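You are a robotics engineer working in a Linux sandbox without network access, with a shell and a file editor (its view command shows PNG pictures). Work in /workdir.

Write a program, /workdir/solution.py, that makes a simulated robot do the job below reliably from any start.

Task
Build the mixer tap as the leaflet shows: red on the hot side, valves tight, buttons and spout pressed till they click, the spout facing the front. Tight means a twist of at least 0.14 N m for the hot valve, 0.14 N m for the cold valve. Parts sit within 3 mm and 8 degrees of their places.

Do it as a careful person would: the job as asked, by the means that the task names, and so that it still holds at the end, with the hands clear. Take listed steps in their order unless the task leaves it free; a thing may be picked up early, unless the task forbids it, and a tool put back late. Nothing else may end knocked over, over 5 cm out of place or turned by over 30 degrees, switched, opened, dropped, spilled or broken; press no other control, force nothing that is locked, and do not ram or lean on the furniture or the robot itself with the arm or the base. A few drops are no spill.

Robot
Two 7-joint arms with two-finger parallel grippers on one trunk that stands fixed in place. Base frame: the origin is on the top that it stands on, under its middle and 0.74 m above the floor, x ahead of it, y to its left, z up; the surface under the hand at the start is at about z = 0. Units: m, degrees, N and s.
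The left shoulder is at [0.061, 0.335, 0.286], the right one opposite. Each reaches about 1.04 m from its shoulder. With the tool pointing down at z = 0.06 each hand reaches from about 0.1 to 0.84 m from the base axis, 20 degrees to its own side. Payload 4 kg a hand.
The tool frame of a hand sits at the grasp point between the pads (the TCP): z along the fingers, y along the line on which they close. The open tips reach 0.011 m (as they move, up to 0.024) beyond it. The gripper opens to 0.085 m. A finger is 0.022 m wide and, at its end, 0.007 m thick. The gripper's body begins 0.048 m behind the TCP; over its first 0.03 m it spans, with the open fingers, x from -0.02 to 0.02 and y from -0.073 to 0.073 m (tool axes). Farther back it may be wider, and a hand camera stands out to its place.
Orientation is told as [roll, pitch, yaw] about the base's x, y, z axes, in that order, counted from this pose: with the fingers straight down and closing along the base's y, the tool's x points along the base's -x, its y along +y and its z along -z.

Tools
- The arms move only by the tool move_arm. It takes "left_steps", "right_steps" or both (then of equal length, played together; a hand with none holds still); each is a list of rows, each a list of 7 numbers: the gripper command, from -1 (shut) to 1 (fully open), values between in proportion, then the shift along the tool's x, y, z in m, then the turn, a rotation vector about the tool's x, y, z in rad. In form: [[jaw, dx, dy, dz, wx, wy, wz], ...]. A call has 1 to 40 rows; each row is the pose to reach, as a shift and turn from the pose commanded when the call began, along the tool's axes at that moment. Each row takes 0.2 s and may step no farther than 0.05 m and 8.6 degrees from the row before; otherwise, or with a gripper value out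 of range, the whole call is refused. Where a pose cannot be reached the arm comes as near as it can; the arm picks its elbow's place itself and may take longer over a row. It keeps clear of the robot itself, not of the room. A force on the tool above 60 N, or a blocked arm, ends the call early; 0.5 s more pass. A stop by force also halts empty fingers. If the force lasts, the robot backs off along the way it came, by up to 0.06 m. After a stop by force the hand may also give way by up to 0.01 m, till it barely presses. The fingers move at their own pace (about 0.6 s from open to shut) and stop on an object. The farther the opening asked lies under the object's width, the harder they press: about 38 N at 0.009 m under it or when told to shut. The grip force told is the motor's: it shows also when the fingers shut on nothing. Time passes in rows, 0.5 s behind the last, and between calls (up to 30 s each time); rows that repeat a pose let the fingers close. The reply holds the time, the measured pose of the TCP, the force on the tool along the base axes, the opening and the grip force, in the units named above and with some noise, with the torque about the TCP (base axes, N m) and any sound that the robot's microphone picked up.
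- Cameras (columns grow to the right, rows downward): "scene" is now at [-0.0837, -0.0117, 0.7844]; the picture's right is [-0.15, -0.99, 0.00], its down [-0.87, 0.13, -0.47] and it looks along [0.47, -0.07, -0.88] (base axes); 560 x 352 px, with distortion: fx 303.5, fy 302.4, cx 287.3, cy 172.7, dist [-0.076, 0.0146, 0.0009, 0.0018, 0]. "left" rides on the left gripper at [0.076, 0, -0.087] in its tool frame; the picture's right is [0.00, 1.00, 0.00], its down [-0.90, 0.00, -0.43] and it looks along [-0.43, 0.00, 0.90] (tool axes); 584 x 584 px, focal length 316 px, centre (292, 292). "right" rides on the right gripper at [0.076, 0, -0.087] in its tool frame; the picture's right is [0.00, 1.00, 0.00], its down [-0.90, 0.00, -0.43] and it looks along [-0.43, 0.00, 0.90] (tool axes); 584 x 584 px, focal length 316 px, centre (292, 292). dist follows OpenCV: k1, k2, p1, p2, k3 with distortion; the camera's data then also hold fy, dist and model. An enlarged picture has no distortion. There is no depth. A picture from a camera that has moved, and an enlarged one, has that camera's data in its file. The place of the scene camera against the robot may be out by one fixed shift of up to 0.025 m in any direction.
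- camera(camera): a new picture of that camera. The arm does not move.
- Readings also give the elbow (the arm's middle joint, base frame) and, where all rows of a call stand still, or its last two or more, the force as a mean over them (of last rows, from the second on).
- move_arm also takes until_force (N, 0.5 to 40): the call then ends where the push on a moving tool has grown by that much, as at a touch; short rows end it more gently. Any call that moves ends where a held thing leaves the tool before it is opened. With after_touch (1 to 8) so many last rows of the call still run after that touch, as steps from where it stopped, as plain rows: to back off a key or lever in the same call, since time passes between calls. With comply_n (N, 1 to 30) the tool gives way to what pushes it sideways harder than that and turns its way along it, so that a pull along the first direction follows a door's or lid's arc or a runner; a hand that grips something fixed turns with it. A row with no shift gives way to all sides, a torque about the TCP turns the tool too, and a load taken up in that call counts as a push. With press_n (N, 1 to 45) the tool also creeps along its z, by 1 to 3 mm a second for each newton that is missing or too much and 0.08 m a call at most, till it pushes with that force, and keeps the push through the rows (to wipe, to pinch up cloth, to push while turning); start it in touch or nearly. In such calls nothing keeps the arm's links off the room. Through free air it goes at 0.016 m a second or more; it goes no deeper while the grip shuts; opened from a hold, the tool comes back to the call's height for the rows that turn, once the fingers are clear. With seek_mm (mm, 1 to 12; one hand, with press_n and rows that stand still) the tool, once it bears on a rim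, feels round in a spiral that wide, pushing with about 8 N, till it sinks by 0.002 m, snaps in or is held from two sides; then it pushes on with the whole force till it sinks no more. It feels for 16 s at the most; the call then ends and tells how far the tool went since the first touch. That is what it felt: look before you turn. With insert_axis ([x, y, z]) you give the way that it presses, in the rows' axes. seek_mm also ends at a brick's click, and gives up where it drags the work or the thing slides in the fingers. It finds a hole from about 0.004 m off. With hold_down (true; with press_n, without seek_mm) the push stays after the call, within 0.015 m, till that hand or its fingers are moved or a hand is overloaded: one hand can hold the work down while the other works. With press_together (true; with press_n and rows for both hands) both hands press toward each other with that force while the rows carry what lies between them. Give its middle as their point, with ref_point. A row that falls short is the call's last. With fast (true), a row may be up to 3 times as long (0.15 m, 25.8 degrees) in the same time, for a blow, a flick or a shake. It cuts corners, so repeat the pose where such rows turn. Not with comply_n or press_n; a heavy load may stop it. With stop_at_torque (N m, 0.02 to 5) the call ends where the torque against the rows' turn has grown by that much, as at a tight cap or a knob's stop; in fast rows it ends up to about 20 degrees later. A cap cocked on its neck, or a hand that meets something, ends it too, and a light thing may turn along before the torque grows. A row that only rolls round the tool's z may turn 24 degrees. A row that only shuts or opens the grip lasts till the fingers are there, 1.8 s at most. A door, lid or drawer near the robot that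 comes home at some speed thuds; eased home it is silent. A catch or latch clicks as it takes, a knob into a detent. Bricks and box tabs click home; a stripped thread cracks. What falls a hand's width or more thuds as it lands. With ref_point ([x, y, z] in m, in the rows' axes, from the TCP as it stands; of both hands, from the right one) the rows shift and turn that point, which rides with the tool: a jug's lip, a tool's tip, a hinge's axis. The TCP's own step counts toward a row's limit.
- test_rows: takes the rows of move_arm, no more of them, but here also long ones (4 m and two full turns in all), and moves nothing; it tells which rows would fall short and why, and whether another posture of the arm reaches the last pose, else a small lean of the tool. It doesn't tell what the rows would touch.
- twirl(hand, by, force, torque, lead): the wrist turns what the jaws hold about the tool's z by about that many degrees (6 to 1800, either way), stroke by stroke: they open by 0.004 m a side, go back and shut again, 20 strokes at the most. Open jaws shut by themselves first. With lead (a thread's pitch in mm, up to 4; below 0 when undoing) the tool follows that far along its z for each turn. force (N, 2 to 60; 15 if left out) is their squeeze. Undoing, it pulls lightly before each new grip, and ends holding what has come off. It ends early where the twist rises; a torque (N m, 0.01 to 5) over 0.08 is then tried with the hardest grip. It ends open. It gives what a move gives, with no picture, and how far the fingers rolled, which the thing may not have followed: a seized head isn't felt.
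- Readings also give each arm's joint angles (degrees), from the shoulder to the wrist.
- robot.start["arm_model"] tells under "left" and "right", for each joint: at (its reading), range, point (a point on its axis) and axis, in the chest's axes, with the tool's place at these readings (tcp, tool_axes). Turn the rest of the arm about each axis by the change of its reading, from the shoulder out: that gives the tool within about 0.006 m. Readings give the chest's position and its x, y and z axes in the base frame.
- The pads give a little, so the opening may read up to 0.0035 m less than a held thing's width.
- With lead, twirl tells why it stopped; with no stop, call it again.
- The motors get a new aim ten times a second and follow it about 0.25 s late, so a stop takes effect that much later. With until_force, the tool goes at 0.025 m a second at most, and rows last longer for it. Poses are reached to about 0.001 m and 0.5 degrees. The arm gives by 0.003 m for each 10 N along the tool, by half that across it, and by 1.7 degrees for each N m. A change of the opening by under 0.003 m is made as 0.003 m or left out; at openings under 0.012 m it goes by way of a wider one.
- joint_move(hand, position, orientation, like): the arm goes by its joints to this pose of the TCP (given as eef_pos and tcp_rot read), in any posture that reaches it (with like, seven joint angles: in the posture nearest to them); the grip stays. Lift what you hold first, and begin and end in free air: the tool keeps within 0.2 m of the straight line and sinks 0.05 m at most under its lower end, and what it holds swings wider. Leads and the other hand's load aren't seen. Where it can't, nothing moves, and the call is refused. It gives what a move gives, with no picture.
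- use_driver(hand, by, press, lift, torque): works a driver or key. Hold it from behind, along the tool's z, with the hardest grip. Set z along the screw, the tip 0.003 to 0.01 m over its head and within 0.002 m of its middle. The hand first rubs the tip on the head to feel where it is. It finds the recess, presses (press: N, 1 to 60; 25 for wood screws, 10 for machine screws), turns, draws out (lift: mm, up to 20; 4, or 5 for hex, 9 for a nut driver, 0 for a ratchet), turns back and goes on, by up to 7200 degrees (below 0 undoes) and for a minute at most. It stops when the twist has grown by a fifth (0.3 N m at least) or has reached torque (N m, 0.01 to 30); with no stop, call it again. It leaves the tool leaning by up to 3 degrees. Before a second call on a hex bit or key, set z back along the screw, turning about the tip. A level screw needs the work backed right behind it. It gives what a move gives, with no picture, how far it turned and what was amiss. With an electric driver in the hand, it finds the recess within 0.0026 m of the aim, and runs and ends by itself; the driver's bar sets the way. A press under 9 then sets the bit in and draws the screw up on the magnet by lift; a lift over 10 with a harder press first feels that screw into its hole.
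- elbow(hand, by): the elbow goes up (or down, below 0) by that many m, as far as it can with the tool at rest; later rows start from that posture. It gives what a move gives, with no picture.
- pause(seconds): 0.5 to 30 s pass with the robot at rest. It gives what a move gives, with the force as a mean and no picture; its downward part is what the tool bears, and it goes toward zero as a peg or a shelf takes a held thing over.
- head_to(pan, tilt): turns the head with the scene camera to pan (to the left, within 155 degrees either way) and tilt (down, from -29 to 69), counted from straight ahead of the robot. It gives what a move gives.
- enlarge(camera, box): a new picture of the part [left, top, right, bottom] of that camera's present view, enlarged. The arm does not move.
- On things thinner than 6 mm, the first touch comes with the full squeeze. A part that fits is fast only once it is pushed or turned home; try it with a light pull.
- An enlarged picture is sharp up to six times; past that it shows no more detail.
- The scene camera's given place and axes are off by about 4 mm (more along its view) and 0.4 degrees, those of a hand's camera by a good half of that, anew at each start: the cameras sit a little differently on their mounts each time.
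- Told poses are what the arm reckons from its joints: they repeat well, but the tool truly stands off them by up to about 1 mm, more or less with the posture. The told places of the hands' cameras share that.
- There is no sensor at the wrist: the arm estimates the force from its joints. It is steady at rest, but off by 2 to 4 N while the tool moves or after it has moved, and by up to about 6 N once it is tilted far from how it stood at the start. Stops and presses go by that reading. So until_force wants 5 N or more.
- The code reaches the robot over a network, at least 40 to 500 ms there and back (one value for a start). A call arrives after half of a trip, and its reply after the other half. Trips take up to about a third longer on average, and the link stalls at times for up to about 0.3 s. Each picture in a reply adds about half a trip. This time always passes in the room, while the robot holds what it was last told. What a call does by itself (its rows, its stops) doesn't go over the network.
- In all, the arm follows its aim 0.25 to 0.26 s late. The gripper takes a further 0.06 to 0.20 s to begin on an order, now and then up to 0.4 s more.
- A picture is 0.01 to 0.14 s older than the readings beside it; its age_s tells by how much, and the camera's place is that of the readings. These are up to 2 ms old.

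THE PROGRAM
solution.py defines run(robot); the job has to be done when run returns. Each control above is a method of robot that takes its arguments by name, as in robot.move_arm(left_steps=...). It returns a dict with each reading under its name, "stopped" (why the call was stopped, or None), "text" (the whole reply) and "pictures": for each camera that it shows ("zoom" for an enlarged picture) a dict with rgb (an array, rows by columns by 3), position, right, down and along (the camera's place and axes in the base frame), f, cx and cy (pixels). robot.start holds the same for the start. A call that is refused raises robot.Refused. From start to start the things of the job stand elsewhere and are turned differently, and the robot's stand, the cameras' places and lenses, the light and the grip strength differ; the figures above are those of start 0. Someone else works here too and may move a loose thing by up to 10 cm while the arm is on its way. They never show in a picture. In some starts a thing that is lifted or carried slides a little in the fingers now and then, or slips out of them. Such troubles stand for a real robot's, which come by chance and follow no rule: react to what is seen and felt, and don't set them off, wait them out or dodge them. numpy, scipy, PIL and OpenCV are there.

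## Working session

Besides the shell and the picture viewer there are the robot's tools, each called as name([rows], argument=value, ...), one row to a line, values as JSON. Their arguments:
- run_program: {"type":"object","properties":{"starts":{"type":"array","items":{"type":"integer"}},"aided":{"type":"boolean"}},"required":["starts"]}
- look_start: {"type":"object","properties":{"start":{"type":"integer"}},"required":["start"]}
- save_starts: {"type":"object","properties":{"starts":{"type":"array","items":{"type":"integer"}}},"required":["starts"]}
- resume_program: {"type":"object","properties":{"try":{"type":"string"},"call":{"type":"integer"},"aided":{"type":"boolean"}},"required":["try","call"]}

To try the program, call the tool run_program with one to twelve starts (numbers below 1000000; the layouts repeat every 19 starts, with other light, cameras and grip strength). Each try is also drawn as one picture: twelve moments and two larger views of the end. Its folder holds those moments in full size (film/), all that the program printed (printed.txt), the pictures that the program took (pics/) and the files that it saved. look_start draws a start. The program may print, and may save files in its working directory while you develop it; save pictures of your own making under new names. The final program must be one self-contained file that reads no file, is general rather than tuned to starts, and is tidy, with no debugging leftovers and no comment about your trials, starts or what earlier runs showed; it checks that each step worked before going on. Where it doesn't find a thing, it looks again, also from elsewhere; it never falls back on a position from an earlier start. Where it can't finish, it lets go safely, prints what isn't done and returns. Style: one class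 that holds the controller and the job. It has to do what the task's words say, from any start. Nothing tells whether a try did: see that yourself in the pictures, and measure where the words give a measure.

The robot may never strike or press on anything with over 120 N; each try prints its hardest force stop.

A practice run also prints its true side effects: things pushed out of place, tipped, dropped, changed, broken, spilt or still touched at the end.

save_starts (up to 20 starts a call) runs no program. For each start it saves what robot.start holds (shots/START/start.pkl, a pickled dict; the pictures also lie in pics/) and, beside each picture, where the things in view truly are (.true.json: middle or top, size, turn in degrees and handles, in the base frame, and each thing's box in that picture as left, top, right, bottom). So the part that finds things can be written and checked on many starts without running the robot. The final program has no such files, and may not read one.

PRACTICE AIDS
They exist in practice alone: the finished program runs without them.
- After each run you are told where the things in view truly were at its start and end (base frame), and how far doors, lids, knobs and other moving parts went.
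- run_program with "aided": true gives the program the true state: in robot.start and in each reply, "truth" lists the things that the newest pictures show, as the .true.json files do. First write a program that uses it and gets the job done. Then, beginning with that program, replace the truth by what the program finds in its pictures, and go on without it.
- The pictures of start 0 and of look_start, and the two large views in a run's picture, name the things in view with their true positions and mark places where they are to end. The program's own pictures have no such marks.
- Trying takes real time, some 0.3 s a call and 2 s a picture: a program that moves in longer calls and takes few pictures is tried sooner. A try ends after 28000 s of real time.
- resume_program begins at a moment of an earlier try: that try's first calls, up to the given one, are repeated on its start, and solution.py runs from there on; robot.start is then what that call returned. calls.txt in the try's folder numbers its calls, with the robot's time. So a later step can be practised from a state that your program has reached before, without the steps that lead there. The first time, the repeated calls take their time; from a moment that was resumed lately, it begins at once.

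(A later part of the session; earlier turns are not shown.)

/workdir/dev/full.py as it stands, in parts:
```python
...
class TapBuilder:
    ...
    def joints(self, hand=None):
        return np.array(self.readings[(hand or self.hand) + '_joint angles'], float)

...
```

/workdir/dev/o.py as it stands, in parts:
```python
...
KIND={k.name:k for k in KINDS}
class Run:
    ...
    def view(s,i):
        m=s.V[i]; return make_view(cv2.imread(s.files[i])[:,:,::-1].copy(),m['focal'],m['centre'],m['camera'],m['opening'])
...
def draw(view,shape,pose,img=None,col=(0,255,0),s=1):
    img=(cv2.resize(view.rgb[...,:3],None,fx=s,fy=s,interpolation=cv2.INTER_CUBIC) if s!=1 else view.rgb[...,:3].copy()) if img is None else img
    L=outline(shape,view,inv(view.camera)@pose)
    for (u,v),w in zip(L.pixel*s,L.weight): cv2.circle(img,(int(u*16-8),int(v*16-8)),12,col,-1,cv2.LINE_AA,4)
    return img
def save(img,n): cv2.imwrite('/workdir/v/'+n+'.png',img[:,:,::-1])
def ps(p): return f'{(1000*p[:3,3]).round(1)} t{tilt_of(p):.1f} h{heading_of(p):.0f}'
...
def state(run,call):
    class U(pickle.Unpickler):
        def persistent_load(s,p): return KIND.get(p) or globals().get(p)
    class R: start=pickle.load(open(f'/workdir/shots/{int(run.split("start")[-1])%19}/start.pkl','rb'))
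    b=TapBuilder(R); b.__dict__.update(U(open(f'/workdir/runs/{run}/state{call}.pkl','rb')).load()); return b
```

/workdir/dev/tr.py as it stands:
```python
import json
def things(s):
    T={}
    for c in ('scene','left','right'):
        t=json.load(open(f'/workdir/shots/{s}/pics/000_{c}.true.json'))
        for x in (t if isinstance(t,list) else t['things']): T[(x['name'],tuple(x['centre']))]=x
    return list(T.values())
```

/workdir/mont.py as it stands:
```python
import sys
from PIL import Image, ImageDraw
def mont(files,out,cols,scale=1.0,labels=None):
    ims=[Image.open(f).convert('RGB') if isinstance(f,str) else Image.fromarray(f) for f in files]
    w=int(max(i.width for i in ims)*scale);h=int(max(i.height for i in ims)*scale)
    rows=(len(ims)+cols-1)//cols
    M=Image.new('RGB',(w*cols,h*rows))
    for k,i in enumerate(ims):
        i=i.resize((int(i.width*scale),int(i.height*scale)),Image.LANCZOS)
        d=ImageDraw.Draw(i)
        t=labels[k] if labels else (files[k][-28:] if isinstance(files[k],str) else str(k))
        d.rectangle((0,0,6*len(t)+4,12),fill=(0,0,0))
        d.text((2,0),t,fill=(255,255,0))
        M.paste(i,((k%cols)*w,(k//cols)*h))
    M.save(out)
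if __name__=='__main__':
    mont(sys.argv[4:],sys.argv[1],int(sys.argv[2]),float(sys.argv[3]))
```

run_program(starts=[2,3,10,13,14,15,4,5,6,7,17,18], aided=true)

```text
start 2: the program ran to its end; ended at 799 s after 406 calls; force stops 0; side effects: none; picture: runs/020_start2/film.png
truly, at the start (base frame, m): fibre washer middle [0.29, 0.275, 0.023], turned -90.0 degrees; valve cover middle [0.308, 0.405, 0.036], turned -7.0 degrees; cross handle middle [0.439, 0.444, 0.011], turned 112.0 degrees; fibre washer middle [0.29, -0.095, 0.023], turned -90.0 degrees; valve cover middle [0.275, -0.214, 0.036], turned -114.0 degrees; cross handle middle [0.48, -0.264, 0.014], turned 160.0 degrees; spout ring middle [0.485, -0.063, 0.019], turned 168.0 degrees; hot valve middle [0.365, 0.275, 0.046], turned -90.0 degrees; hot button middle [0.455, 0.35, 0.018], turned -90.0 degrees; cold valve middle [0.365, -0.095, 0.046], turned -90.0 degrees; cold button middle [0.436, -0.175, 0.018], turned 8.0 degrees; spout middle [0.45, 0.137, 0.03], turned 20.0 degrees; tap body middle [0.315, 0.09, 0.045], turned -90.0 degrees; tap parts board middle [0.375, 0.09, 0.014], turned -90.0 degrees; tap leaflet middle [0.634, 0.027, 0.133], turned -92.0 degrees
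truly, at the end (base frame, m): fibre washer middle [0.315, 0.165, 0.068], turned -91.0 degrees; valve cover middle [0.315, 0.166, 0.072], turned 8.0 degrees; cross handle middle [0.315, 0.166, 0.104], turned 90.0 degrees; valve cover middle [0.316, 0.014, 0.072], turned -144.0 degrees; cross handle middle [0.316, 0.014, 0.104], turned -90.0 degrees; spout ring middle [0.316, 0.091, 0.055], turned -162.0 degrees; hot valve middle [0.315, 0.166, 0.088], turned -150.0 degrees; hot button middle [0.315, 0.166, 0.12], turned -120.0 degrees; cold valve middle [0.315, 0.014, 0.088], turned -90.0 degrees; cold button middle [0.315, 0.014, 0.12], turned 38.0 degrees; spout middle [0.272, 0.09, 0.151], turned -90.0 degrees; tap body middle [0.315, 0.09, 0.045], turned -90.0 degrees; tap parts board middle [0.375, 0.09, 0.014], turned -90.0 degrees
The tap is built.
[ 798.6 c406 cpu54] end

start 3: the program ran to its end; ended at 891 s after 420 calls; force stops 0; side effects: none; picture: runs/020_start3/film.png
truly, at the start (base frame, m): fibre washer middle [0.29, 0.275, 0.023], turned -90.0 degrees; valve cover middle [0.295, 0.365, 0.036], turned -90.0 degrees; cross handle middle [0.436, 0.421, 0.021], turned 170.0 degrees; fibre washer middle [0.29, -0.095, 0.023], turned -90.0 degrees; valve cover middle [0.228, -0.22, 0.03], turned 55.0 degrees; cross handle middle [0.326, -0.221, 0.021], turned 49.0 degrees; spout ring middle [0.478, -0.025, 0.019], turned -32.0 degrees; hot valve middle [0.365, 0.275, 0.046], turned -90.0 degrees; hot button middle [0.443, 0.323, 0.018], turned -90.0 degrees; cold valve middle [0.365, -0.095, 0.046], turned -90.0 degrees; cold button middle [0.442, -0.133, 0.018], turned 39.0 degrees; spout middle [0.45, 0.137,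 0.03], turned 20.0 degrees; tap body middle [0.315, 0.09, 0.045], turned -90.0 degrees; tap parts board middle [0.375, 0.09, 0.014], turned -90.0 degrees; tap leaflet middle [0.628, 0.094, 0.133], turned -91.0 degrees
truly, at the end (base frame, m): fibre washer middle [0.315, 0.166, 0.068], turned -90.0 degrees; valve cover middle [0.315, 0.166, 0.072], turned -90.0 degrees; cross handle middle [0.316, 0.166, 0.104], turned 91.0 degrees; fibre washer middle [0.316, 0.014, 0.068], turned -105.0 degrees; valve cover middle [0.316, 0.014, 0.072], turned -2.0 degrees; cross handle middle [0.316, 0.014, 0.104], turned 90.0 degrees; spout ring middle [0.316, 0.091, 0.055], turned -2.0 degrees; hot valve middle [0.316, 0.166, 0.088], turned -150.0 degrees; hot button middle [0.316, 0.166, 0.12], turned -90.0 degrees; cold valve middle [0.315, 0.014, 0.088], turned -90.0 degrees; cold button middle [0.315, 0.014, 0.12], turned 51.0 degrees; spout middle [0.272, 0.09, 0.151], turned -90.0 degrees; tap body middle [0.315, 0.09, 0.045], turned -90.0 degrees; tap parts board middle [0.375, 0.09, 0.014], turned -90.0 degrees
cold button: it is not where it was expected
The tap is built.
[ 891.4 c420 cpu58] end

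start 10: the program ran to its end; ended at 1027 s after 485 calls; force stops 0; side effects: none; picture: runs/020_start10/film.png
truly, at the start (base frame, m): fibre washer middle [0.24, 0.175, 0.023], turned -90.0 degrees; valve cover middle [0.413, 0.373, 0.023], turned -177.0 degrees; cross handle middle [0.257, 0.344, 0.014], turned 156.0 degrees; fibre washer middle [0.24, -0.195, 0.023], turned -90.0 degrees; valve cover middle [0.17, -0.245, 0.029], turned -7.0 degrees; cross handle middle [0.44, -0.333, 0.021], turned 92.0 degrees; spout ring middle [0.355, -0.123, 0.019], turned 94.0 degrees; hot valve middle [0.315, 0.175, 0.046], turned -90.0 degrees; hot button middle [0.405, 0.217, 0.018], turned 145.0 degrees; cold valve middle [0.315, -0.195, 0.046], turned -90.0 degrees; cold button middle [0.397, -0.272, 0.018], turned 11.0 degrees; spout middle [0.4, 0.037, 0.03], turned 20.0 degrees; tap body middle [0.265, -0.01, 0.045], turned -90.0 degrees; tap parts board middle [0.325, -0.01, 0.014], turned -90.0 degrees; tap leaflet middle [0.59, -0.049, 0.133], turned -91.0 degrees
truly, at the end (base frame, m): fibre washer middle [0.265, 0.067, 0.068], turned -119.0 degrees; valve cover middle [0.266, 0.066, 0.072], turned -26.0 degrees; cross handle middle [0.266, 0.066, 0.104], turned 90.0 degrees; fibre washer middle [0.266, -0.085, 0.068], turned -63.0 degrees; valve cover middle [0.265, -0.086, 0.072], turned -63.0 degrees; cross handle middle [0.265, -0.086, 0.104], turned 90.0 degrees; spout ring middle [0.265, -0.01, 0.055], turned 125.0 degrees; hot valve middle [0.265, 0.066, 0.088], turned -150.0 degrees; hot button middle [0.265, 0.066, 0.12], turned 99.0 degrees; cold valve middle [0.266, -0.086, 0.088], turned -87.0 degrees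; cold button middle [0.266, -0.086, 0.12], turned 66.0 degrees; spout middle [0.222, -0.01, 0.151], turned -90.0 degrees
cold washer: it does not sit on its place
The tap is built.
[1027.3 c485 cpu69] end

start 13: the program ran to its end; ended at 799 s after 408 calls; force stops 0; side effects: none; picture: runs/020_start13/film.png
truly, at the start (base frame, m): fibre washer middle [0.29, 0.225, 0.023], turned -90.0 degrees; valve cover middle [0.295, 0.315, 0.036], turned -90.0 degrees; cross handle middle [0.35, 0.392, 0.015], turned -86.0 degrees; fibre washer middle [0.29, -0.145, 0.023], turned -90.0 degrees; valve cover middle [0.223, -0.229, 0.03], turned 5.0 degrees; cross handle middle [0.382, -0.251, 0.022], turned -70.0 degrees; spout ring middle [0.457, -0.055, 0.019], turned -4.0 degrees; hot valve middle [0.365, 0.225, 0.046], turned -90.0 degrees; hot button middle [0.455, 0.3, 0.018], turned -90.0 degrees; cold valve middle [0.365, -0.145, 0.046], turned -90.0 degrees; cold button middle [0.455, -0.22, 0.018], turned -90.0 degrees; spout middle [0.45, 0.087, 0.03], turned 20.0 degrees; tap body middle [0.315, 0.04, 0.045], turned -90.0 degrees; tap leaflet middle [0.641, 0.01, 0.133], turned -90.0 degrees; tap parts board middle [0.375, 0.04, 0.014], turned -90.0 degrees
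truly, at the end (base frame, m): fibre washer middle [0.314, 0.116, 0.068], turned -90.0 degrees; valve cover middle [0.315, 0.117, 0.072], turned -91.0 degrees; cross handle middle [0.316, 0.116, 0.104], turned 180.0 degrees; fibre washer middle [0.314, -0.036, 0.068], turned -75.0 degrees; valve cover middle [0.315, -0.036, 0.072], turned -37.0 degrees; cross handle middle [0.314, -0.036, 0.104], turned 0.0 degrees; spout ring middle [0.315, 0.04, 0.055], turned 11.0 degrees; hot valve middle [0.315, 0.116, 0.088], turned -150.0 degrees; hot button middle [0.315, 0.116, 0.12], turned -120.0 degrees; cold valve middle [0.315, -0.036, 0.088], turned -89.0 degrees; cold button middle [0.315, -0.036, 0.12], turned -75.0 degrees; spout middle [0.272, 0.039, 0.151], turned -89.0 degrees
The tap is built.
[ 799.4 c408 cpu53] end

start 14: the program ran to its end; ended at 846 s after 402 calls; force stops 0; side effects: none; picture: runs/020_start14/film.png
truly, at the start (base frame, m): fibre washer middle [0.29, 0.225, 0.023], turned -90.0 degrees; valve cover middle [0.323, 0.367, 0.036], turned -134.0 degrees; cross handle middle [0.457, 0.389, 0.016], turned -31.0 degrees; fibre washer middle [0.29, -0.145, 0.023], turned -90.0 degrees; valve cover middle [0.201, -0.197, 0.024], turned -20.0 degrees; cross handle middle [0.386, -0.273, 0.021], turned 80.0 degrees; spout ring middle [0.429, -0.1, 0.019], turned -123.0 degrees; hot valve middle [0.365, 0.225, 0.046], turned -90.0 degrees; hot button middle [0.451, 0.276, 0.018], turned -138.0 degrees; cold valve middle [0.365, -0.145, 0.046], turned -90.0 degrees; cold button middle [0.469, -0.211, 0.018], turned 4.0 degrees; spout middle [0.45, 0.087, 0.03], turned 20.0 degrees; tap leaflet middle [0.622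, 0.052, 0.133], turned -89.0 degrees; tap body middle [0.315, 0.04, 0.045], turned -90.0 degrees; tap parts board middle [0.375, 0.04, 0.014], turned -90.0 degrees
truly, at the end (base frame, m): fibre washer middle [0.315, 0.115, 0.068], turned -90.0 degrees; valve cover middle [0.315, 0.115, 0.072], turned 121.0 degrees; cross handle middle [0.315, 0.115, 0.104], turned -90.0 degrees; fibre washer middle [0.316, -0.036, 0.068], turned -105.0 degrees; valve cover middle [0.315, -0.036, 0.072], turned -64.0 degrees; cross handle middle [0.315, -0.036, 0.104], turned 90.0 degrees; spout ring middle [0.315, 0.04, 0.055], turned -108.0 degrees; hot valve middle [0.315, 0.116, 0.088], turned -150.0 degrees; hot button middle [0.315, 0.116, 0.12], turned -168.0 degrees; cold valve middle [0.315, -0.036, 0.088], turned -90.0 degrees; cold button middle [0.315, -0.036, 0.12], turned 34.0 degrees; spout middle [0.272, 0.039, 0.151], turned -89.0 degrees
The tap is built.
[ 845.8 c402 cpu52] end

start 15: the program ran to its end; ended at 1063 s after 431 calls; force stops 0; side effects: none; picture: runs/020_start15/film.png
truly, at the start (base frame, m): fibre washer middle [0.29, 0.275, 0.023], turned -90.0 degrees; valve cover middle [0.295, 0.365, 0.036], turned -90.0 degrees; cross handle middle [0.516, 0.394, 0.016], turned -95.0 degrees; fibre washer middle [0.29, -0.095, 0.023], turned -90.0 degrees; valve cover middle [0.249, -0.249, 0.031], turned -165.0 degrees; cross handle middle [0.429, -0.235, 0.021], turned -122.0 degrees; spout ring middle [0.471, -0.077, 0.019], turned -130.0 degrees; hot valve middle [0.365, 0.275, 0.046], turned -90.0 degrees; hot button middle [0.455, 0.35, 0.018], turned -90.0 degrees; cold valve middle [0.365, -0.095, 0.046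], turned -90.0 degrees; cold button middle [0.438, -0.137, 0.018], turned -89.0 degrees; spout middle [0.45, 0.137, 0.03], turned 20.0 degrees; tap body middle [0.315, 0.09, 0.045], turned -90.0 degrees; tap parts board middle [0.375, 0.09, 0.014], turned -90.0 degrees; tap leaflet middle [0.646, 0.002, 0.133], turned -88.0 degrees
truly, at the end (base frame, m): fibre washer middle [0.315, 0.166, 0.068], turned -90.0 degrees; valve cover middle [0.315, 0.166, 0.072], turned -90.0 degrees; cross handle middle [0.315, 0.166, 0.104], turned -90.0 degrees; fibre washer middle [0.316, 0.014, 0.068], turned -105.0 degrees; valve cover middle [0.316, 0.015, 0.072], turned -149.0 degrees; cross handle middle [0.315, 0.014, 0.104], turned -90.0 degrees; spout ring middle [0.315, 0.09, 0.055], turned -115.0 degrees; hot valve middle [0.315, 0.166, 0.088], turned -149.0 degrees; hot button middle [0.315, 0.166, 0.12], turned -120.0 degrees; cold valve middle [0.315, 0.014, 0.088], turned -89.0 degrees; cold button middle [0.315, 0.014, 0.12], turned -74.0 degrees; spout middle [0.272, 0.088, 0.151], turned -88.0 degrees; tap body middle [0.315, 0.09, 0.045], turned -90.0 degrees; tap parts board middle [0.375, 0.09, 0.014], turned -90.0 degrees
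cold handle: it is not where it was expected
The tap is built.
[1063.1 c431 cpu69] end

start 4: the program ran to its end; ended at 1125 s after 533 calls; force stops 0; side effects: none; picture: runs/020_start4/film.png
truly, at the start (base frame, m): fibre washer middle [0.24, 0.175, 0.023], turned -90.0 degrees; valve cover middle [0.405, 0.346, 0.031], turned 74.0 degrees; cross handle middle [0.317, 0.318, 0.021], turned -89.0 degrees; fibre washer middle [0.24, -0.195, 0.023], turned -90.0 degrees; valve cover middle [0.191, -0.369, 0.029], turned 40.0 degrees; cross handle middle [0.325, -0.321, 0.021], turned 150.0 degrees; spout ring middle [0.391, -0.153, 0.019], turned -135.0 degrees; hot valve middle [0.315, 0.175, 0.046], turned -90.0 degrees; hot button middle [0.419, 0.232, 0.018], turned 174.0 degrees; cold valve middle [0.315, -0.195, 0.046], turned -90.0 degrees; cold button middle [0.403, -0.281, 0.018], turned -90.0 degrees; spout middle [0.4, 0.037, 0.03], turned 20.0 degrees; tap leaflet middle [0.596, 0.046, 0.133], turned -91.0 degrees; tap parts board middle [0.325, -0.01, 0.014], turned -90.0 degrees; tap body middle [0.265, -0.01, 0.045], turned -90.0 degrees
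truly, at the end (base frame, m): fibre washer middle [0.265, 0.067, 0.068], turned 87.0 degrees; valve cover middle [0.265, 0.065, 0.072], turned -57.0 degrees; cross handle middle [0.265, 0.066, 0.104], turned -179.0 degrees; fibre washer middle [0.264, -0.086, 0.068], turned -90.0 degrees; valve cover middle [0.265, -0.086, 0.072], turned 113.0 degrees; cross handle middle [0.265, -0.087, 0.104], turned -180.0 degrees; spout ring middle [0.391, -0.153, 0.019], turned -135.0 degrees; hot valve middle [0.265, 0.066, 0.088], turned -90.0 degrees; hot button middle [0.325, 0.151, 0.023], turned -35.0 degrees; cold valve middle [0.265, -0.086, 0.088], turned -90.0 degrees; cold button middle [0.403, -0.281, 0.018], turned -90.0 degrees; spout middle [0.4, 0.037, 0.03], turned 19.0 degrees
DROP hot washer at [-12.3 131.1 129.6] tilt 40
hot washer: it was dropped on purpose
cold cover: it slipped out of the fingers
DROP cold cover at [ -40.4 -215.   150. ] tilt 64
cold cover: it was dropped on purpose
DROP hot button at [ 77.4 158.9 139.9] tilt 70
hot button: it was dropped on purpose
hot button: there is no way to grasp it
hot button: there is no way to grasp it
hot button: there is no way to grasp it
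hot button: there is no way to grasp it
hot button: it is nowhere to be seen
hot button: it does not sit on its place
hot button: there is no way to grasp it
hot button: there is no way to grasp it
hot button: there is no way to grasp it
hot button: there is no way to grasp it
hot button: it is nowhere to be seen
hot button: it does not sit on its place
hot button: there is no way to grasp it
Not done: hot button, cold button, ring, spout.
[1125.1 c533 cpu220] end

start 5: the program ran to its end; ended at 1193 s after 630 calls; force stops 0; side effects: none; picture: runs/020_start5/film.png
truly, at the start (base frame, m): fibre washer middle [0.29, 0.225, 0.023], turned -90.0 degrees; valve cover middle [0.295, 0.315, 0.036], turned -90.0 degrees; cross handle middle [0.361, 0.373, 0.021], turned 4.0 degrees; fibre washer middle [0.29, -0.145, 0.023], turned -90.0 degrees; valve cover middle [0.286, -0.271, 0.036], turned 150.0 degrees; cross handle middle [0.399, -0.224, 0.021], turned -80.0 degrees; spout ring middle [0.412, -0.087, 0.019], turned -81.0 degrees; hot valve middle [0.365, 0.225, 0.046], turned -90.0 degrees; hot button middle [0.455, 0.3, 0.018], turned -90.0 degrees; cold valve middle [0.365, -0.145, 0.046], turned -90.0 degrees; cold button middle [0.455, -0.22, 0.018], turned -90.0 degrees; spout middle [0.45, 0.087, 0.03], turned 20.0 degrees; tap body middle [0.315, 0.04, 0.045], turned -90.0 degrees; tap parts board middle [0.375, 0.04, 0.014], turned -90.0 degrees; tap leaflet middle [0.641, 0.032, 0.133], turned -87.0 degrees
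truly, at the end (base frame, m): fibre washer middle [0.315, 0.116, 0.068], turned -120.0 degrees; valve cover middle [0.315, 0.116, 0.072], turned -94.0 degrees; cross handle middle [0.337, 0.273, 0.021], turned 152.0 degrees; valve cover middle [0.315, -0.036, 0.072], turned 177.0 degrees; cross handle middle [0.314, -0.035, 0.104], turned -90.0 degrees; spout ring middle [0.412, -0.087, 0.019], turned -81.0 degrees; hot valve middle [0.315, 0.116, 0.088], turned -153.0 degrees; hot button middle [0.455, 0.3, 0.018], turned -90.0 degrees; cold valve middle [0.315, -0.036, 0.088], turned 9.0 degrees; cold button middle [0.455, -0.22, 0.018], turned -90.0 degrees; spout middle [0.45, 0.087, 0.03], turned 19.0 degrees
DROP cold valve at [  29.5 -140.8  150.4] tilt 21
cold valve: it was dropped on purpose
cold valve: the arm did not get there (None)
hot cover: it slipped out of the fingers
cold cover: it slipped out of the fingers
DROP hot handle at [ 22.5 204.2 150.1] tilt 80
hot handle: it was dropped on purpose
hot handle: there is no way to grasp it
hot handle: there is no way to grasp it
hot handle: it is not where it was expected
hot handle: it is not where it was expected
hot handle: it is nowhere to be seen
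hot handle: it is not where it was expected
hot handle: there is no way to grasp it
hot handle: there is no way to grasp it
hot handle: it is not where it was expected
hot handle: it is nowhere to be seen
hot handle: it is not where it was expected
hot handle: there is no way to grasp it
hot handle: there is no way to grasp it
Not done: hot handle, hot button, cold button, ring, spout.
[1193.0 c626 cpu292] end

start 6: the program ran to its end; ended at 968 s after 514 calls; force stops 0; side effects: none; picture: runs/020_start6/film.png
truly, at the start (base frame, m): fibre washer middle [0.29, 0.225, 0.023], turned -90.0 degrees; valve cover middle [0.295, 0.315, 0.036], turned -90.0 degrees; cross handle middle [0.375, 0.315, 0.021], turned -110.0 degrees; fibre washer middle [0.29, -0.145, 0.023], turned -90.0 degrees; valve cover middle [0.251, -0.322, 0.029], turned 96.0 degrees; cross handle middle [0.4, -0.28, 0.021], turned 137.0 degrees; spout ring middle [0.477, -0.058, 0.019], turned 142.0 degrees; hot valve middle [0.365, 0.225, 0.046], turned -90.0 degrees; hot button middle [0.463, 0.266, 0.018], turned -35.0 degrees; cold valve middle [0.365, -0.145, 0.046], turned -90.0 degrees; cold button middle [0.446, -0.199, 0.018], turned -146.0 degrees; spout middle [0.45, 0.087, 0.03], turned 20.0 degrees; tap leaflet middle [0.628, 0.036, 0.133], turned -91.0 degrees; tap body middle [0.315, 0.04, 0.045], turned -90.0 degrees; tap parts board middle [0.375, 0.04, 0.014], turned -90.0 degrees
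truly, at the end (base frame, m): fibre washer middle [0.314, 0.116, 0.068], turned -120.0 degrees; valve cover middle [0.295, 0.315, 0.036], turned -90.0 degrees; cross handle middle [0.375, 0.315, 0.021], turned -110.0 degrees; fibre washer middle [0.122, -0.346, 0.002], turned 5.0 degrees; valve cover middle [0.251, -0.322, 0.029], turned 96.0 degrees; cross handle middle [0.4, -0.28, 0.021], turned 137.0 degrees; spout ring middle [0.477, -0.058, 0.019], turned 143.0 degrees; hot valve middle [0.365, 0.225, 0.046], turned -90.0 degrees; hot button middle [0.463, 0.266, 0.018], turned -35.0 degrees; cold valve middle [0.365, -0.145, 0.046], turned -90.0 degrees; cold button middle [0.446, -0.199, 0.018], turned -146.0 degrees; spout middle [0.45, 0.087, 0.03], turned 20.0 degrees
DROP cold washer at [ -3.7 -91.5 140.5] tilt 7
cold washer: it was dropped on purpose
cold washer: it is not where it was expected
cold washer: it is nowhere to be seen
cold washer: it is not where it was expected
cold washer: it is nowhere to be seen
cold washer: it is not where it was expected
cold washer: it is nowhere to be seen
cold washer: it is not where it was expected
cold washer: it is nowhere to be seen
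cold washer: it is not where it was expected
cold washer: it is nowhere to be seen
cold washer: it is not where it was expected
cold washer: it is nowhere to be seen
cold washer: it is not where it was expected
Not done: cold washer, cold valve, hot valve, hot cover, cold cover, cold handle, hot handle, hot button, cold button, ring, spout.
[ 968.3 c514 cpu207] end

start 7: the program ran to its end; ended at 719 s after 361 calls; force stops 0; side effects: none; picture: runs/020_start7/film.png
truly, at the start (base frame, m): fibre washer middle [0.29, 0.275, 0.023], turned -90.0 degrees; valve cover middle [0.295, 0.365, 0.036], turned -90.0 degrees; cross handle middle [0.372, 0.384, 0.021], turned -56.0 degrees; fibre washer middle [0.29, -0.095, 0.023], turned -90.0 degrees; valve cover middle [0.219, -0.224, 0.033], turned 42.0 degrees; cross handle middle [0.363, -0.218, 0.021], turned 171.0 degrees; spout ring middle [0.435, -0.087, 0.019], turned 178.0 degrees; hot valve middle [0.365, 0.275, 0.046], turned -90.0 degrees; hot button middle [0.469, 0.31, 0.018], turned 39.0 degrees; cold valve middle [0.365, -0.095, 0.046], turned -90.0 degrees; cold button middle [0.46, -0.141, 0.018], turned 90.0 degrees; spout middle [0.45, 0.137, 0.03], turned 20.0 degrees; tap leaflet middle [0.63, 0.16, 0.133], turned -92.0 degrees; tap body middle [0.315, 0.09, 0.045], turned -90.0 degrees; tap parts board middle [0.375, 0.09, 0.014], turned -90.0 degrees
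truly, at the end (base frame, m): fibre washer middle [0.315, 0.166, 0.068], turned -90.0 degrees; valve cover middle [0.295, 0.365, 0.036], turned -90.0 degrees; cross handle middle [0.372, 0.384, 0.021], turned -56.0 degrees; fibre washer middle [0.315, 0.015, 0.068], turned -105.0 degrees; valve cover middle [0.219, -0.224, 0.033], turned 42.0 degrees; cross handle middle [0.363, -0.218, 0.021], turned 171.0 degrees; spout ring middle [0.435, -0.087, 0.019], turned 178.0 degrees; hot valve middle [0.307, 0.254, 0.026], turned 125.0 degrees; hot button middle [0.469, 0.31, 0.018], turned 39.0 degrees; cold valve middle [0.315, 0.014, 0.088], turned -90.0 degrees; cold button middle [0.46, -0.141, 0.018], turned 90.0 degrees; spout middle [0.45, 0.137, 0.03], turned 19.0 degrees; tap leaflet middle [0.63, 0.16, 0.133], turned -92.0 degrees; tap body middle [0.315, 0.09, 0.045], turned -90.0 degrees; tap parts board middle [0.375, 0.09, 0.014], turned -90.0 degrees
DROP hot valve at [ 15.5 108.9 159.9] tilt 11
hot valve: it was dropped on purpose
hot valve: there is no way to grasp it
hot valve: there is no way to grasp it
hot valve: it is not where it was expected
hot valve: there is no way to grasp it
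hot valve: there is no way to grasp it
hot valve: there is no way to grasp it
hot valve: there is no way to grasp it
hot valve: there is no way to grasp it
hot valve: there is no way to grasp it
hot valve: it is not where it was expected
hot valve: the fingers did not close on it
hot valve: there is no way to grasp it
hot valve: there is no way to grasp it
Not done: hot valve, hot cover, cold cover, cold handle, hot handle, hot button, cold button, ring, spout.
[ 718.6 c361 cpu159] end

start 17: the program ran to its end; ended at 1112 s after 669 calls; force stops 0; side effects: none; picture: runs/020_start17/film.png
truly, at the start (base frame, m): fibre washer middle [0.29, 0.225, 0.023], turned -90.0 degrees; valve cover middle [0.493, 0.392, 0.03], turned 141.0 degrees; cross handle middle [0.311, 0.354, 0.021], turned 150.0 degrees; fibre washer middle [0.29, -0.145, 0.023], turned -90.0 degrees; valve cover middle [0.199, -0.165, 0.024], turned -20.0 degrees; cross handle middle [0.379, -0.312, 0.015], turned -73.0 degrees; spout ring middle [0.472, -0.151, 0.019], turned 8.0 degrees; hot valve middle [0.365, 0.225, 0.046], turned -90.0 degrees; hot button middle [0.442, 0.268, 0.018], turned -106.0 degrees; cold valve middle [0.365, -0.145, 0.046], turned -90.0 degrees; cold button middle [0.435, -0.221, 0.018], turned 82.0 degrees; spout middle [0.45, 0.087, 0.03], turned 20.0 degrees; tap body middle [0.315, 0.04, 0.045], turned -90.0 degrees; tap parts board middle [0.375, 0.04, 0.014], turned -90.0 degrees; tap leaflet middle [0.628, 0.092, 0.133], turned -87.0 degrees
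truly, at the end (base frame, m): fibre washer middle [0.301, 0.182, 0.029], turned 114.0 degrees; valve cover middle [0.494, 0.392, 0.03], turned 141.0 degrees; cross handle middle [0.311, 0.354, 0.021], turned 150.0 degrees; fibre washer middle [0.314, 0.116, 0.068], turned -77.0 degrees; valve cover middle [0.199, -0.165, 0.024], turned -20.0 degrees; cross handle middle [0.379, -0.312, 0.015], turned -73.0 degrees; spout ring middle [0.472, -0.151, 0.019], turned 8.0 degrees; hot valve middle [0.365, 0.225, 0.046], turned -90.0 degrees; hot button middle [0.442, 0.268, 0.018], turned -106.0 degrees; cold valve middle [0.365, -0.145, 0.046], turned -90.0 degrees; cold button middle [0.435, -0.221, 0.018], turned 82.0 degrees; spout middle [0.45, 0.087, 0.03], turned 20.0 degrees
DROP hot washer at [-20.  163.6  99.2] tilt 81
hot washer: it was dropped on purpose
hot washer: it is not where it was expected
cold washer: it is not where it was expected
cold washer: it is not where it was expected
cold washer: it is nowhere to be seen
cold washer: it is not where it was expected
cold washer: it is not where it was expected
cold washer: it is not where it was expected
cold washer: it is not where it was expected
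cold washer: it is nowhere to be seen
cold washer: it is not where it was expected
cold washer: there is no way to grasp it
cold washer: there is no way to grasp it
cold washer: it is nowhere to be seen
cold washer: it is not where it was expected
cold washer: there is no way to grasp it
Not done: cold washer, cold valve, hot valve, hot cover, cold cover, cold handle, hot handle, hot button, cold button, ring, spout.
[1111.7 c669 cpu285] end

start 18: the program ran to its end; ended at 592 s after 350 calls; force stops 0; side effects: none; picture: runs/020_start18/film.png
truly, at the start (base frame, m): fibre washer middle [0.24, 0.175, 0.023], turned -90.0 degrees; valve cover middle [0.321, 0.299, 0.036], turned 25.0 degrees; cross handle middle [0.423, 0.314, 0.021], turned 70.0 degrees; fibre washer middle [0.24, -0.195, 0.023], turned -90.0 degrees; valve cover middle [0.237, -0.369, 0.03], turned 23.0 degrees; cross handle middle [0.385, -0.36, 0.016], turned 8.0 degrees; spout ring middle [0.421, -0.141, 0.019], turned 100.0 degrees; hot valve middle [0.315, 0.175, 0.046], turned -90.0 degrees; hot button middle [0.405, 0.25, 0.018], turned -90.0 degrees; cold valve middle [0.315, -0.195, 0.046], turned -90.0 degrees; cold button middle [0.405, -0.27, 0.018], turned -90.0 degrees; spout middle [0.4, 0.037, 0.03], turned 20.0 degrees; tap leaflet middle [0.591, -0.096, 0.133], turned -87.0 degrees; tap parts board middle [0.325, -0.01, 0.014], turned -90.0 degrees; tap body middle [0.265, -0.01, 0.045], turned -90.0 degrees
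truly, at the end (base frame, m): fibre washer middle [0.265, 0.066, 0.068], turned -105.0 degrees; valve cover middle [0.321, 0.299, 0.036], turned 25.0 degrees; cross handle middle [0.423, 0.314, 0.021], turned 70.0 degrees; fibre washer middle [0.266, -0.086, 0.068], turned -60.0 degrees; valve cover middle [0.237, -0.369, 0.03], turned 23.0 degrees; cross handle middle [0.385, -0.36, 0.016], turned 8.0 degrees; spout ring middle [0.421, -0.141, 0.019], turned 100.0 degrees; hot valve middle [0.315, 0.175, 0.046], turned -90.0 degrees; hot button middle [0.405, 0.25, 0.018], turned -90.0 degrees; cold valve middle [0.482, -0.1, 0.014], turned -158.0 degrees; cold button middle [0.405, -0.27, 0.018], turned -90.0 degrees; spout middle [0.4, 0.037, 0.03], turned 20.0 degrees; tap leaflet middle [0.591, -0.096, 0.133], turned -87.0 degrees
DROP cold valve at [  39.2 -162.3  119.3] tilt 59
cold valve: it was dropped on purpose
cold valve: it is not where it was expected
cold valve: the arm did not get there (stopped in row 10 (right hand): the arm was blocked (upper arm on something outside); the commanded pose is now the measured one)
cold valve: stopped (right hand): the arm was blocked (upper arm on something outside); the commanded pose is now the measured one
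cold valve: it is not where it was expected
cold valve: there is no way to grasp it
cold valve: there is no way to grasp it
cold valve: it is not where it was expected
cold valve: it is not where it was expected
cold valve: there is no way to grasp it
cold valve: there is no way to grasp it
cold valve: there is no way to grasp it
cold valve: there is no way to grasp it
cold valve: it is not where it was expected
Not done: cold valve, hot valve, hot cover, cold cover, cold handle, hot handle, hot button, cold button, ring, spout.
[ 591.6 c349 cpu190] end
```

```bash
cd /workdir; export OPENBLAS_NUM_THREADS=1; cat > dev/w3.py <<'E'
# w3.py RUN:name[:k] ... : the k-th last hand view in which that kind was fitted, wide crop, with the fit drawn
exec(open('/workdir/dev/o.py').read())
ims=[]
for a in sys.argv[1:]:
    run,name,*k=a.split(':'); r=Run(run)
    idx=[i for i,m in enumerate(r.V) if m.get('found',('',))[0]==name and m['found'][2]>0.42]
    i=idx[-1-int(k[0]) if k else -1]; v=r.view(i); m=r.V[i]; sc=300/max(v.rgb.shape[:2])
    print(a,i,round(m['found'][2],2),ps(inv(m['bench'])@m['found'][1]))
    x=cv2.resize(v.rgb,None,fx=sc,fy=sc,interpolation=cv2.INTER_AREA)
    ims.append(np.vstack([x,draw(v,KIND[name].shape,m['found'][1],x.copy(),s=sc)]))
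save(np.hstack(ims),'a')
E
python3 dev/w3.py 020_start4:button 020_start5:handle 020_start7:valve 020_start17:washer 020_start18:valve; grep -B12 -A3 "blocked" runs/020_start18/log.txt | cut -c1-190 | head -50
```

```text
020_start4:button 176 0.47 [  0.9  76.  102.7] t6.6 h0
020_start5:handle 266 0.67 [ 22.  232.5  29.8] t178.8 h-21
020_start7:valve 183 0.59 [  39.2 -185.2  -20.6] t5.1 h0
020_start17:washer 300 0.54 [-15.7 142.   26.2] t27.1 h-121
020_start18:valve 165 0.61 [204.3 -59.7  13.9] t87.7 h-66
      look#69x1 valve seen 0.72 [ 431.9 -186.7   30. ] t91.9 h-140 | err [ 0.8 -0.1  2.9] true tilt 94 yaw -46.0
      look#70x1 valve seen 0.80 [ 431.8 -187.8   29.6] t94.4 h-139 | err [ 0.8 -1.3  1.2] true tilt 94 yaw -46.0
      look#70x2 valve seen 0.78 [ 432.6 -187.    27.5] t93.4 h-139 | err [ 1.6 -0.5 -0.4] true tilt 94 yaw -46.0
      look#71x1 valve seen 0.78 [ 431.9 -187.7   29.6] t94.6 h-140 | err [ 0.9 -1.2  1. ] true tilt 94 yaw -46.0
      look#71x3 valve seen 0.78 [ 432.6 -187.    27.7] t93.9 h-139 | err [ 1.7 -0.5 -0.4] true tilt 94 yaw -46.0
        feel  [ 0.1  0.6 -1. ] 0.3
        feel  [-0.6  0.4  0. ] 0.3
        feel  [ 0.2 -0.2  0.7] 0.3
[ 283.6 c162 cpu64] grasped valve right lean 80 cost 120.0 opening 0.03 tool [ 410.  -206.8   44.1] t14.1 h41
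        feel  [ 0.4 -0.7 -0.5] 0.0
      hold#72 moved 1.9 seen [0.78, 0.7, 0.79, 0.78, 0.69] d [-0.4 -0.7 -0.8] tilt 1.5 spin 0.0 | err [ 0.7 -1.   0.4] true tilt 94 yaw -47.0
[ 286.8 c165 cpu64] REFUSED joint_move it found no way there; nothing moved
[ 290.0 c166 cpu64]     stopped move_arm stopped in row 10 (right hand): the arm was blocked (upper arm on something outside); the 
cold valve: the arm did not get there (stopped in row 10 (right hand): the arm was blocked (upper arm on something outside); the commanded pose is now the measured one)
[ 290.0 c166 cpu64] dump 14 slide < follow < travel < carry_to < insert < insert < install < install < attempt < _answer < call < call < call < follow
        feel TOUCH [ -8.7  12.3 -38.6] 1.9
[ 294.9 c169 cpu64]     stopped move_arm stopped in row 2 (right hand): the arm was blocked (upper arm on something outside); the c
[ 294.9 c169 cpu64] == cold valve
[ 296.4 c170 cpu64]     stopped joint_move stopped (right hand): the arm was blocked (upper arm on something outside); the commanded 
cold valve: stopped (right hand): the arm was blocked (upper arm on something outside); the commanded pose is now the measured one
[ 296.4 c170 cpu64] dump 9 follow < travel < reach < aim_at < take < fetch < install < install < attempt
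[ 296.4 c170 cpu64] == cold valve
      look#73x1 valve seen 0.51 [ 407.6 -113.9   83.8] t5.9 h-0 | err [-72.9 -11.  101.2] true tilt 91 yaw -158.0
```

View /workdir/v/a.png

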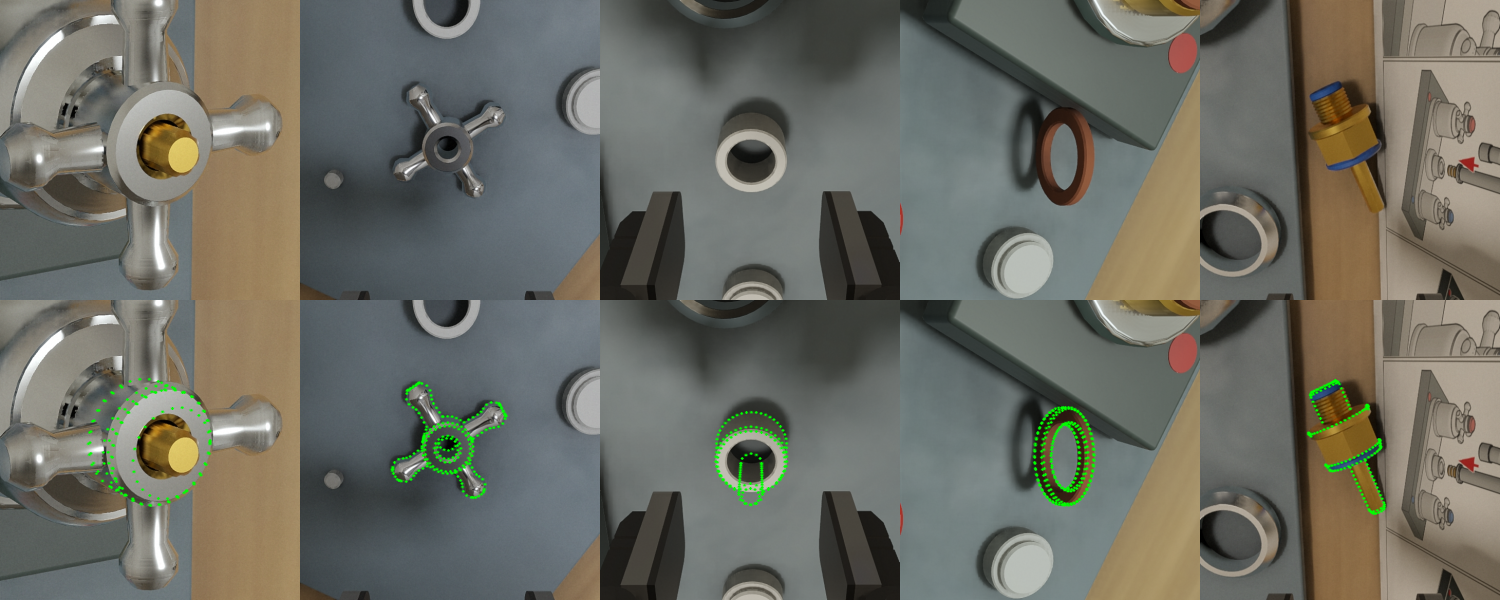

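```bash
cd /workdir; export OPENBLAS_NUM_THREADS=1; cat > /tmp/h.py <<'E'
exec(open('/workdir/dev/o.py').read())
for run,c in (('020_start18',166),('020_start18',170)):
    b=state(run,c); print(b.joints(), b.readings['right_elbow'], b.readings['right_eef_pos'], b.readings['right_tcp_rot'], ps(b.bench))
E
python3 /tmp/h.py; grep -h "REFUSED" runs/0{18,19,20}*/log.txt | cut -d']' -f2 | sort | uniq -c; for f in runs/020_start4 runs/020_start5; do grep -v "feel  " $f/log.txt | grep -B3 -A6 "it slipped" | cut -c1-170; done
```

```text
[-34.9  56.6 -63.5 123.   43.8  15.5 135.1] [0.3401, -0.5369, 0.522] [0.428, -0.1002, 0.0938] [38.5, -6.3, 2.5] [266.  -10.9   0.1] t0.0 h-0
[-35.7  55.3 -75.4 119.1  38.4  26.9 135.6] [0.3322, -0.5388, 0.5301] [0.4155, -0.072, 0.1527] [39.1, -5.8, 6.9] [266.  -10.9   0.1] t0.0 h-0
      7  REFUSED joint_move it found no way there; nothing moved
      look#61x1 cover seen 0.70 [ 192.5 -362.9    6.8] t15.4 h-103 | err [-0.9  0.3  0.4] true tilt 16 yaw 40.0
      look#61x2 cover seen 0.69 [ 193.1 -363.     6.9] t15.5 h-103 | err [-0.6  0.3  0.5] true tilt 16 yaw 40.0
[ 566.9 c215 cpu53] grasped cover right lean -32 cost 48.0 opening 0.0464 tool [ 194.3 -371.7   43.9] t28.4 h-175
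cold cover: it slipped out of the fingers
[ 569.7 c217 cpu53] dump 10 call < call < play < play < slide < lift < fetch < install < install < attempt
[ 572.5 c219 cpu53] == cold cover
[ 575.8 c227 cpu64] search
      look#69x1 cover seen 0.76 [ 189.9 -359.     7.7] t15.4 h-144 | err [0.2 1.  1.3] true tilt 16 yaw 35.0
      look#70x1 cover seen 0.72 [ 189.8 -358.9    7.1] t15.8 h-104 | err [0.1 0.8 0.7] true tilt 16 yaw 35.0
      look#70x2 cover seen 0.70 [ 189.5 -359.     6.8] t15.7 h-104 | err [-0.2  0.9  0.4] true tilt 16 yaw 35.0
[ 507.4 c206 cpu42] == hot cover
      look#66x1 cover seen 0.71 [294.4 315.9  12. ] t0.0 h0 | err [-0.6  0.9 -0.5] true tilt 0 yaw -90.0
[ 520.0 c214 cpu42] grasped cover left lean -10 cost 15.0 opening 0.0464 tool [295.8 314.2  52. ] t9.9 h120
hot cover: it slipped out of the fingers
[ 522.8 c216 cpu42] dump 10 call < call < play < play < slide < lift < fetch < install < install < attempt
[ 525.5 c218 cpu42] == hot cover
[ 529.2 c232 cpu54] search
      look#80x1 cover seen 0.71 [299.3 319.1  12. ] t0.0 h0 | err [-0.7  1.1 -0.5] true tilt 0 yaw -94.0
[ 554.6 c239 cpu54] grasped cover left lean -10 cost 15.0 opening 0.046 tool [300.3 317.2  51.6] t10.4 h120
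      hold#81 moved 0.7 seen [0.75, 0.75, 0.75, 0.74, 0.45] d [ 0.1  0.  -0.3] tilt 0.8 spin -0.0 | err [-0.4  1.3  0.2] true tilt 0 yaw -94.0
--
      look#87x1 cover seen 0.74 [ 285.7 -270.1   12. ] t0.0 h-0 | err [-0.3  0.9 -0.5] true tilt 0 yaw 149.0
[ 592.1 c264 cpu56] grasped cover right lean 10 cost 15.0 opening 0.0468 tool [ 287.6 -271.    51.9] t9.9 h-30
      hold#88 moved 0.9 seen [0.67, 0.67, 0.43, 0.44, 0.67] d [ 0.2 -0.2 -0.5] tilt 0.7 spin -0.0 | err [-0.7  0.1  0.5] true tilt 0 yaw 150.0
cold cover: it slipped out of the fingers
[ 596.9 c268 cpu56] dump 10 call < call < follow < travel < carry_to < insert < insert < install < install < attempt
[ 599.6 c270 cpu56] == cold cover
[ 602.1 c284 cpu69] search
      look#102x1 cover seen 0.72 [ 306.7 -244.9   12. ] t0.0 h-0 | err [-0.3  1.1 -0.5] true tilt 0 yaw 146.0
[ 627.9 c291 cpu69] grasped cover right lean -10 cost 15.0 opening 0.046 tool [ 306.7 -242.4   50.9] t9.7 h-90
      hold#103 moved 0.7 seen [0.78, 0.78, 0.78, 0.78, 0.29] d [-0.1  0.  -0.2] tilt 0.8 spin 0.0 | err [0.4 1.  0.6] true tilt 0 yaw 146.0
```

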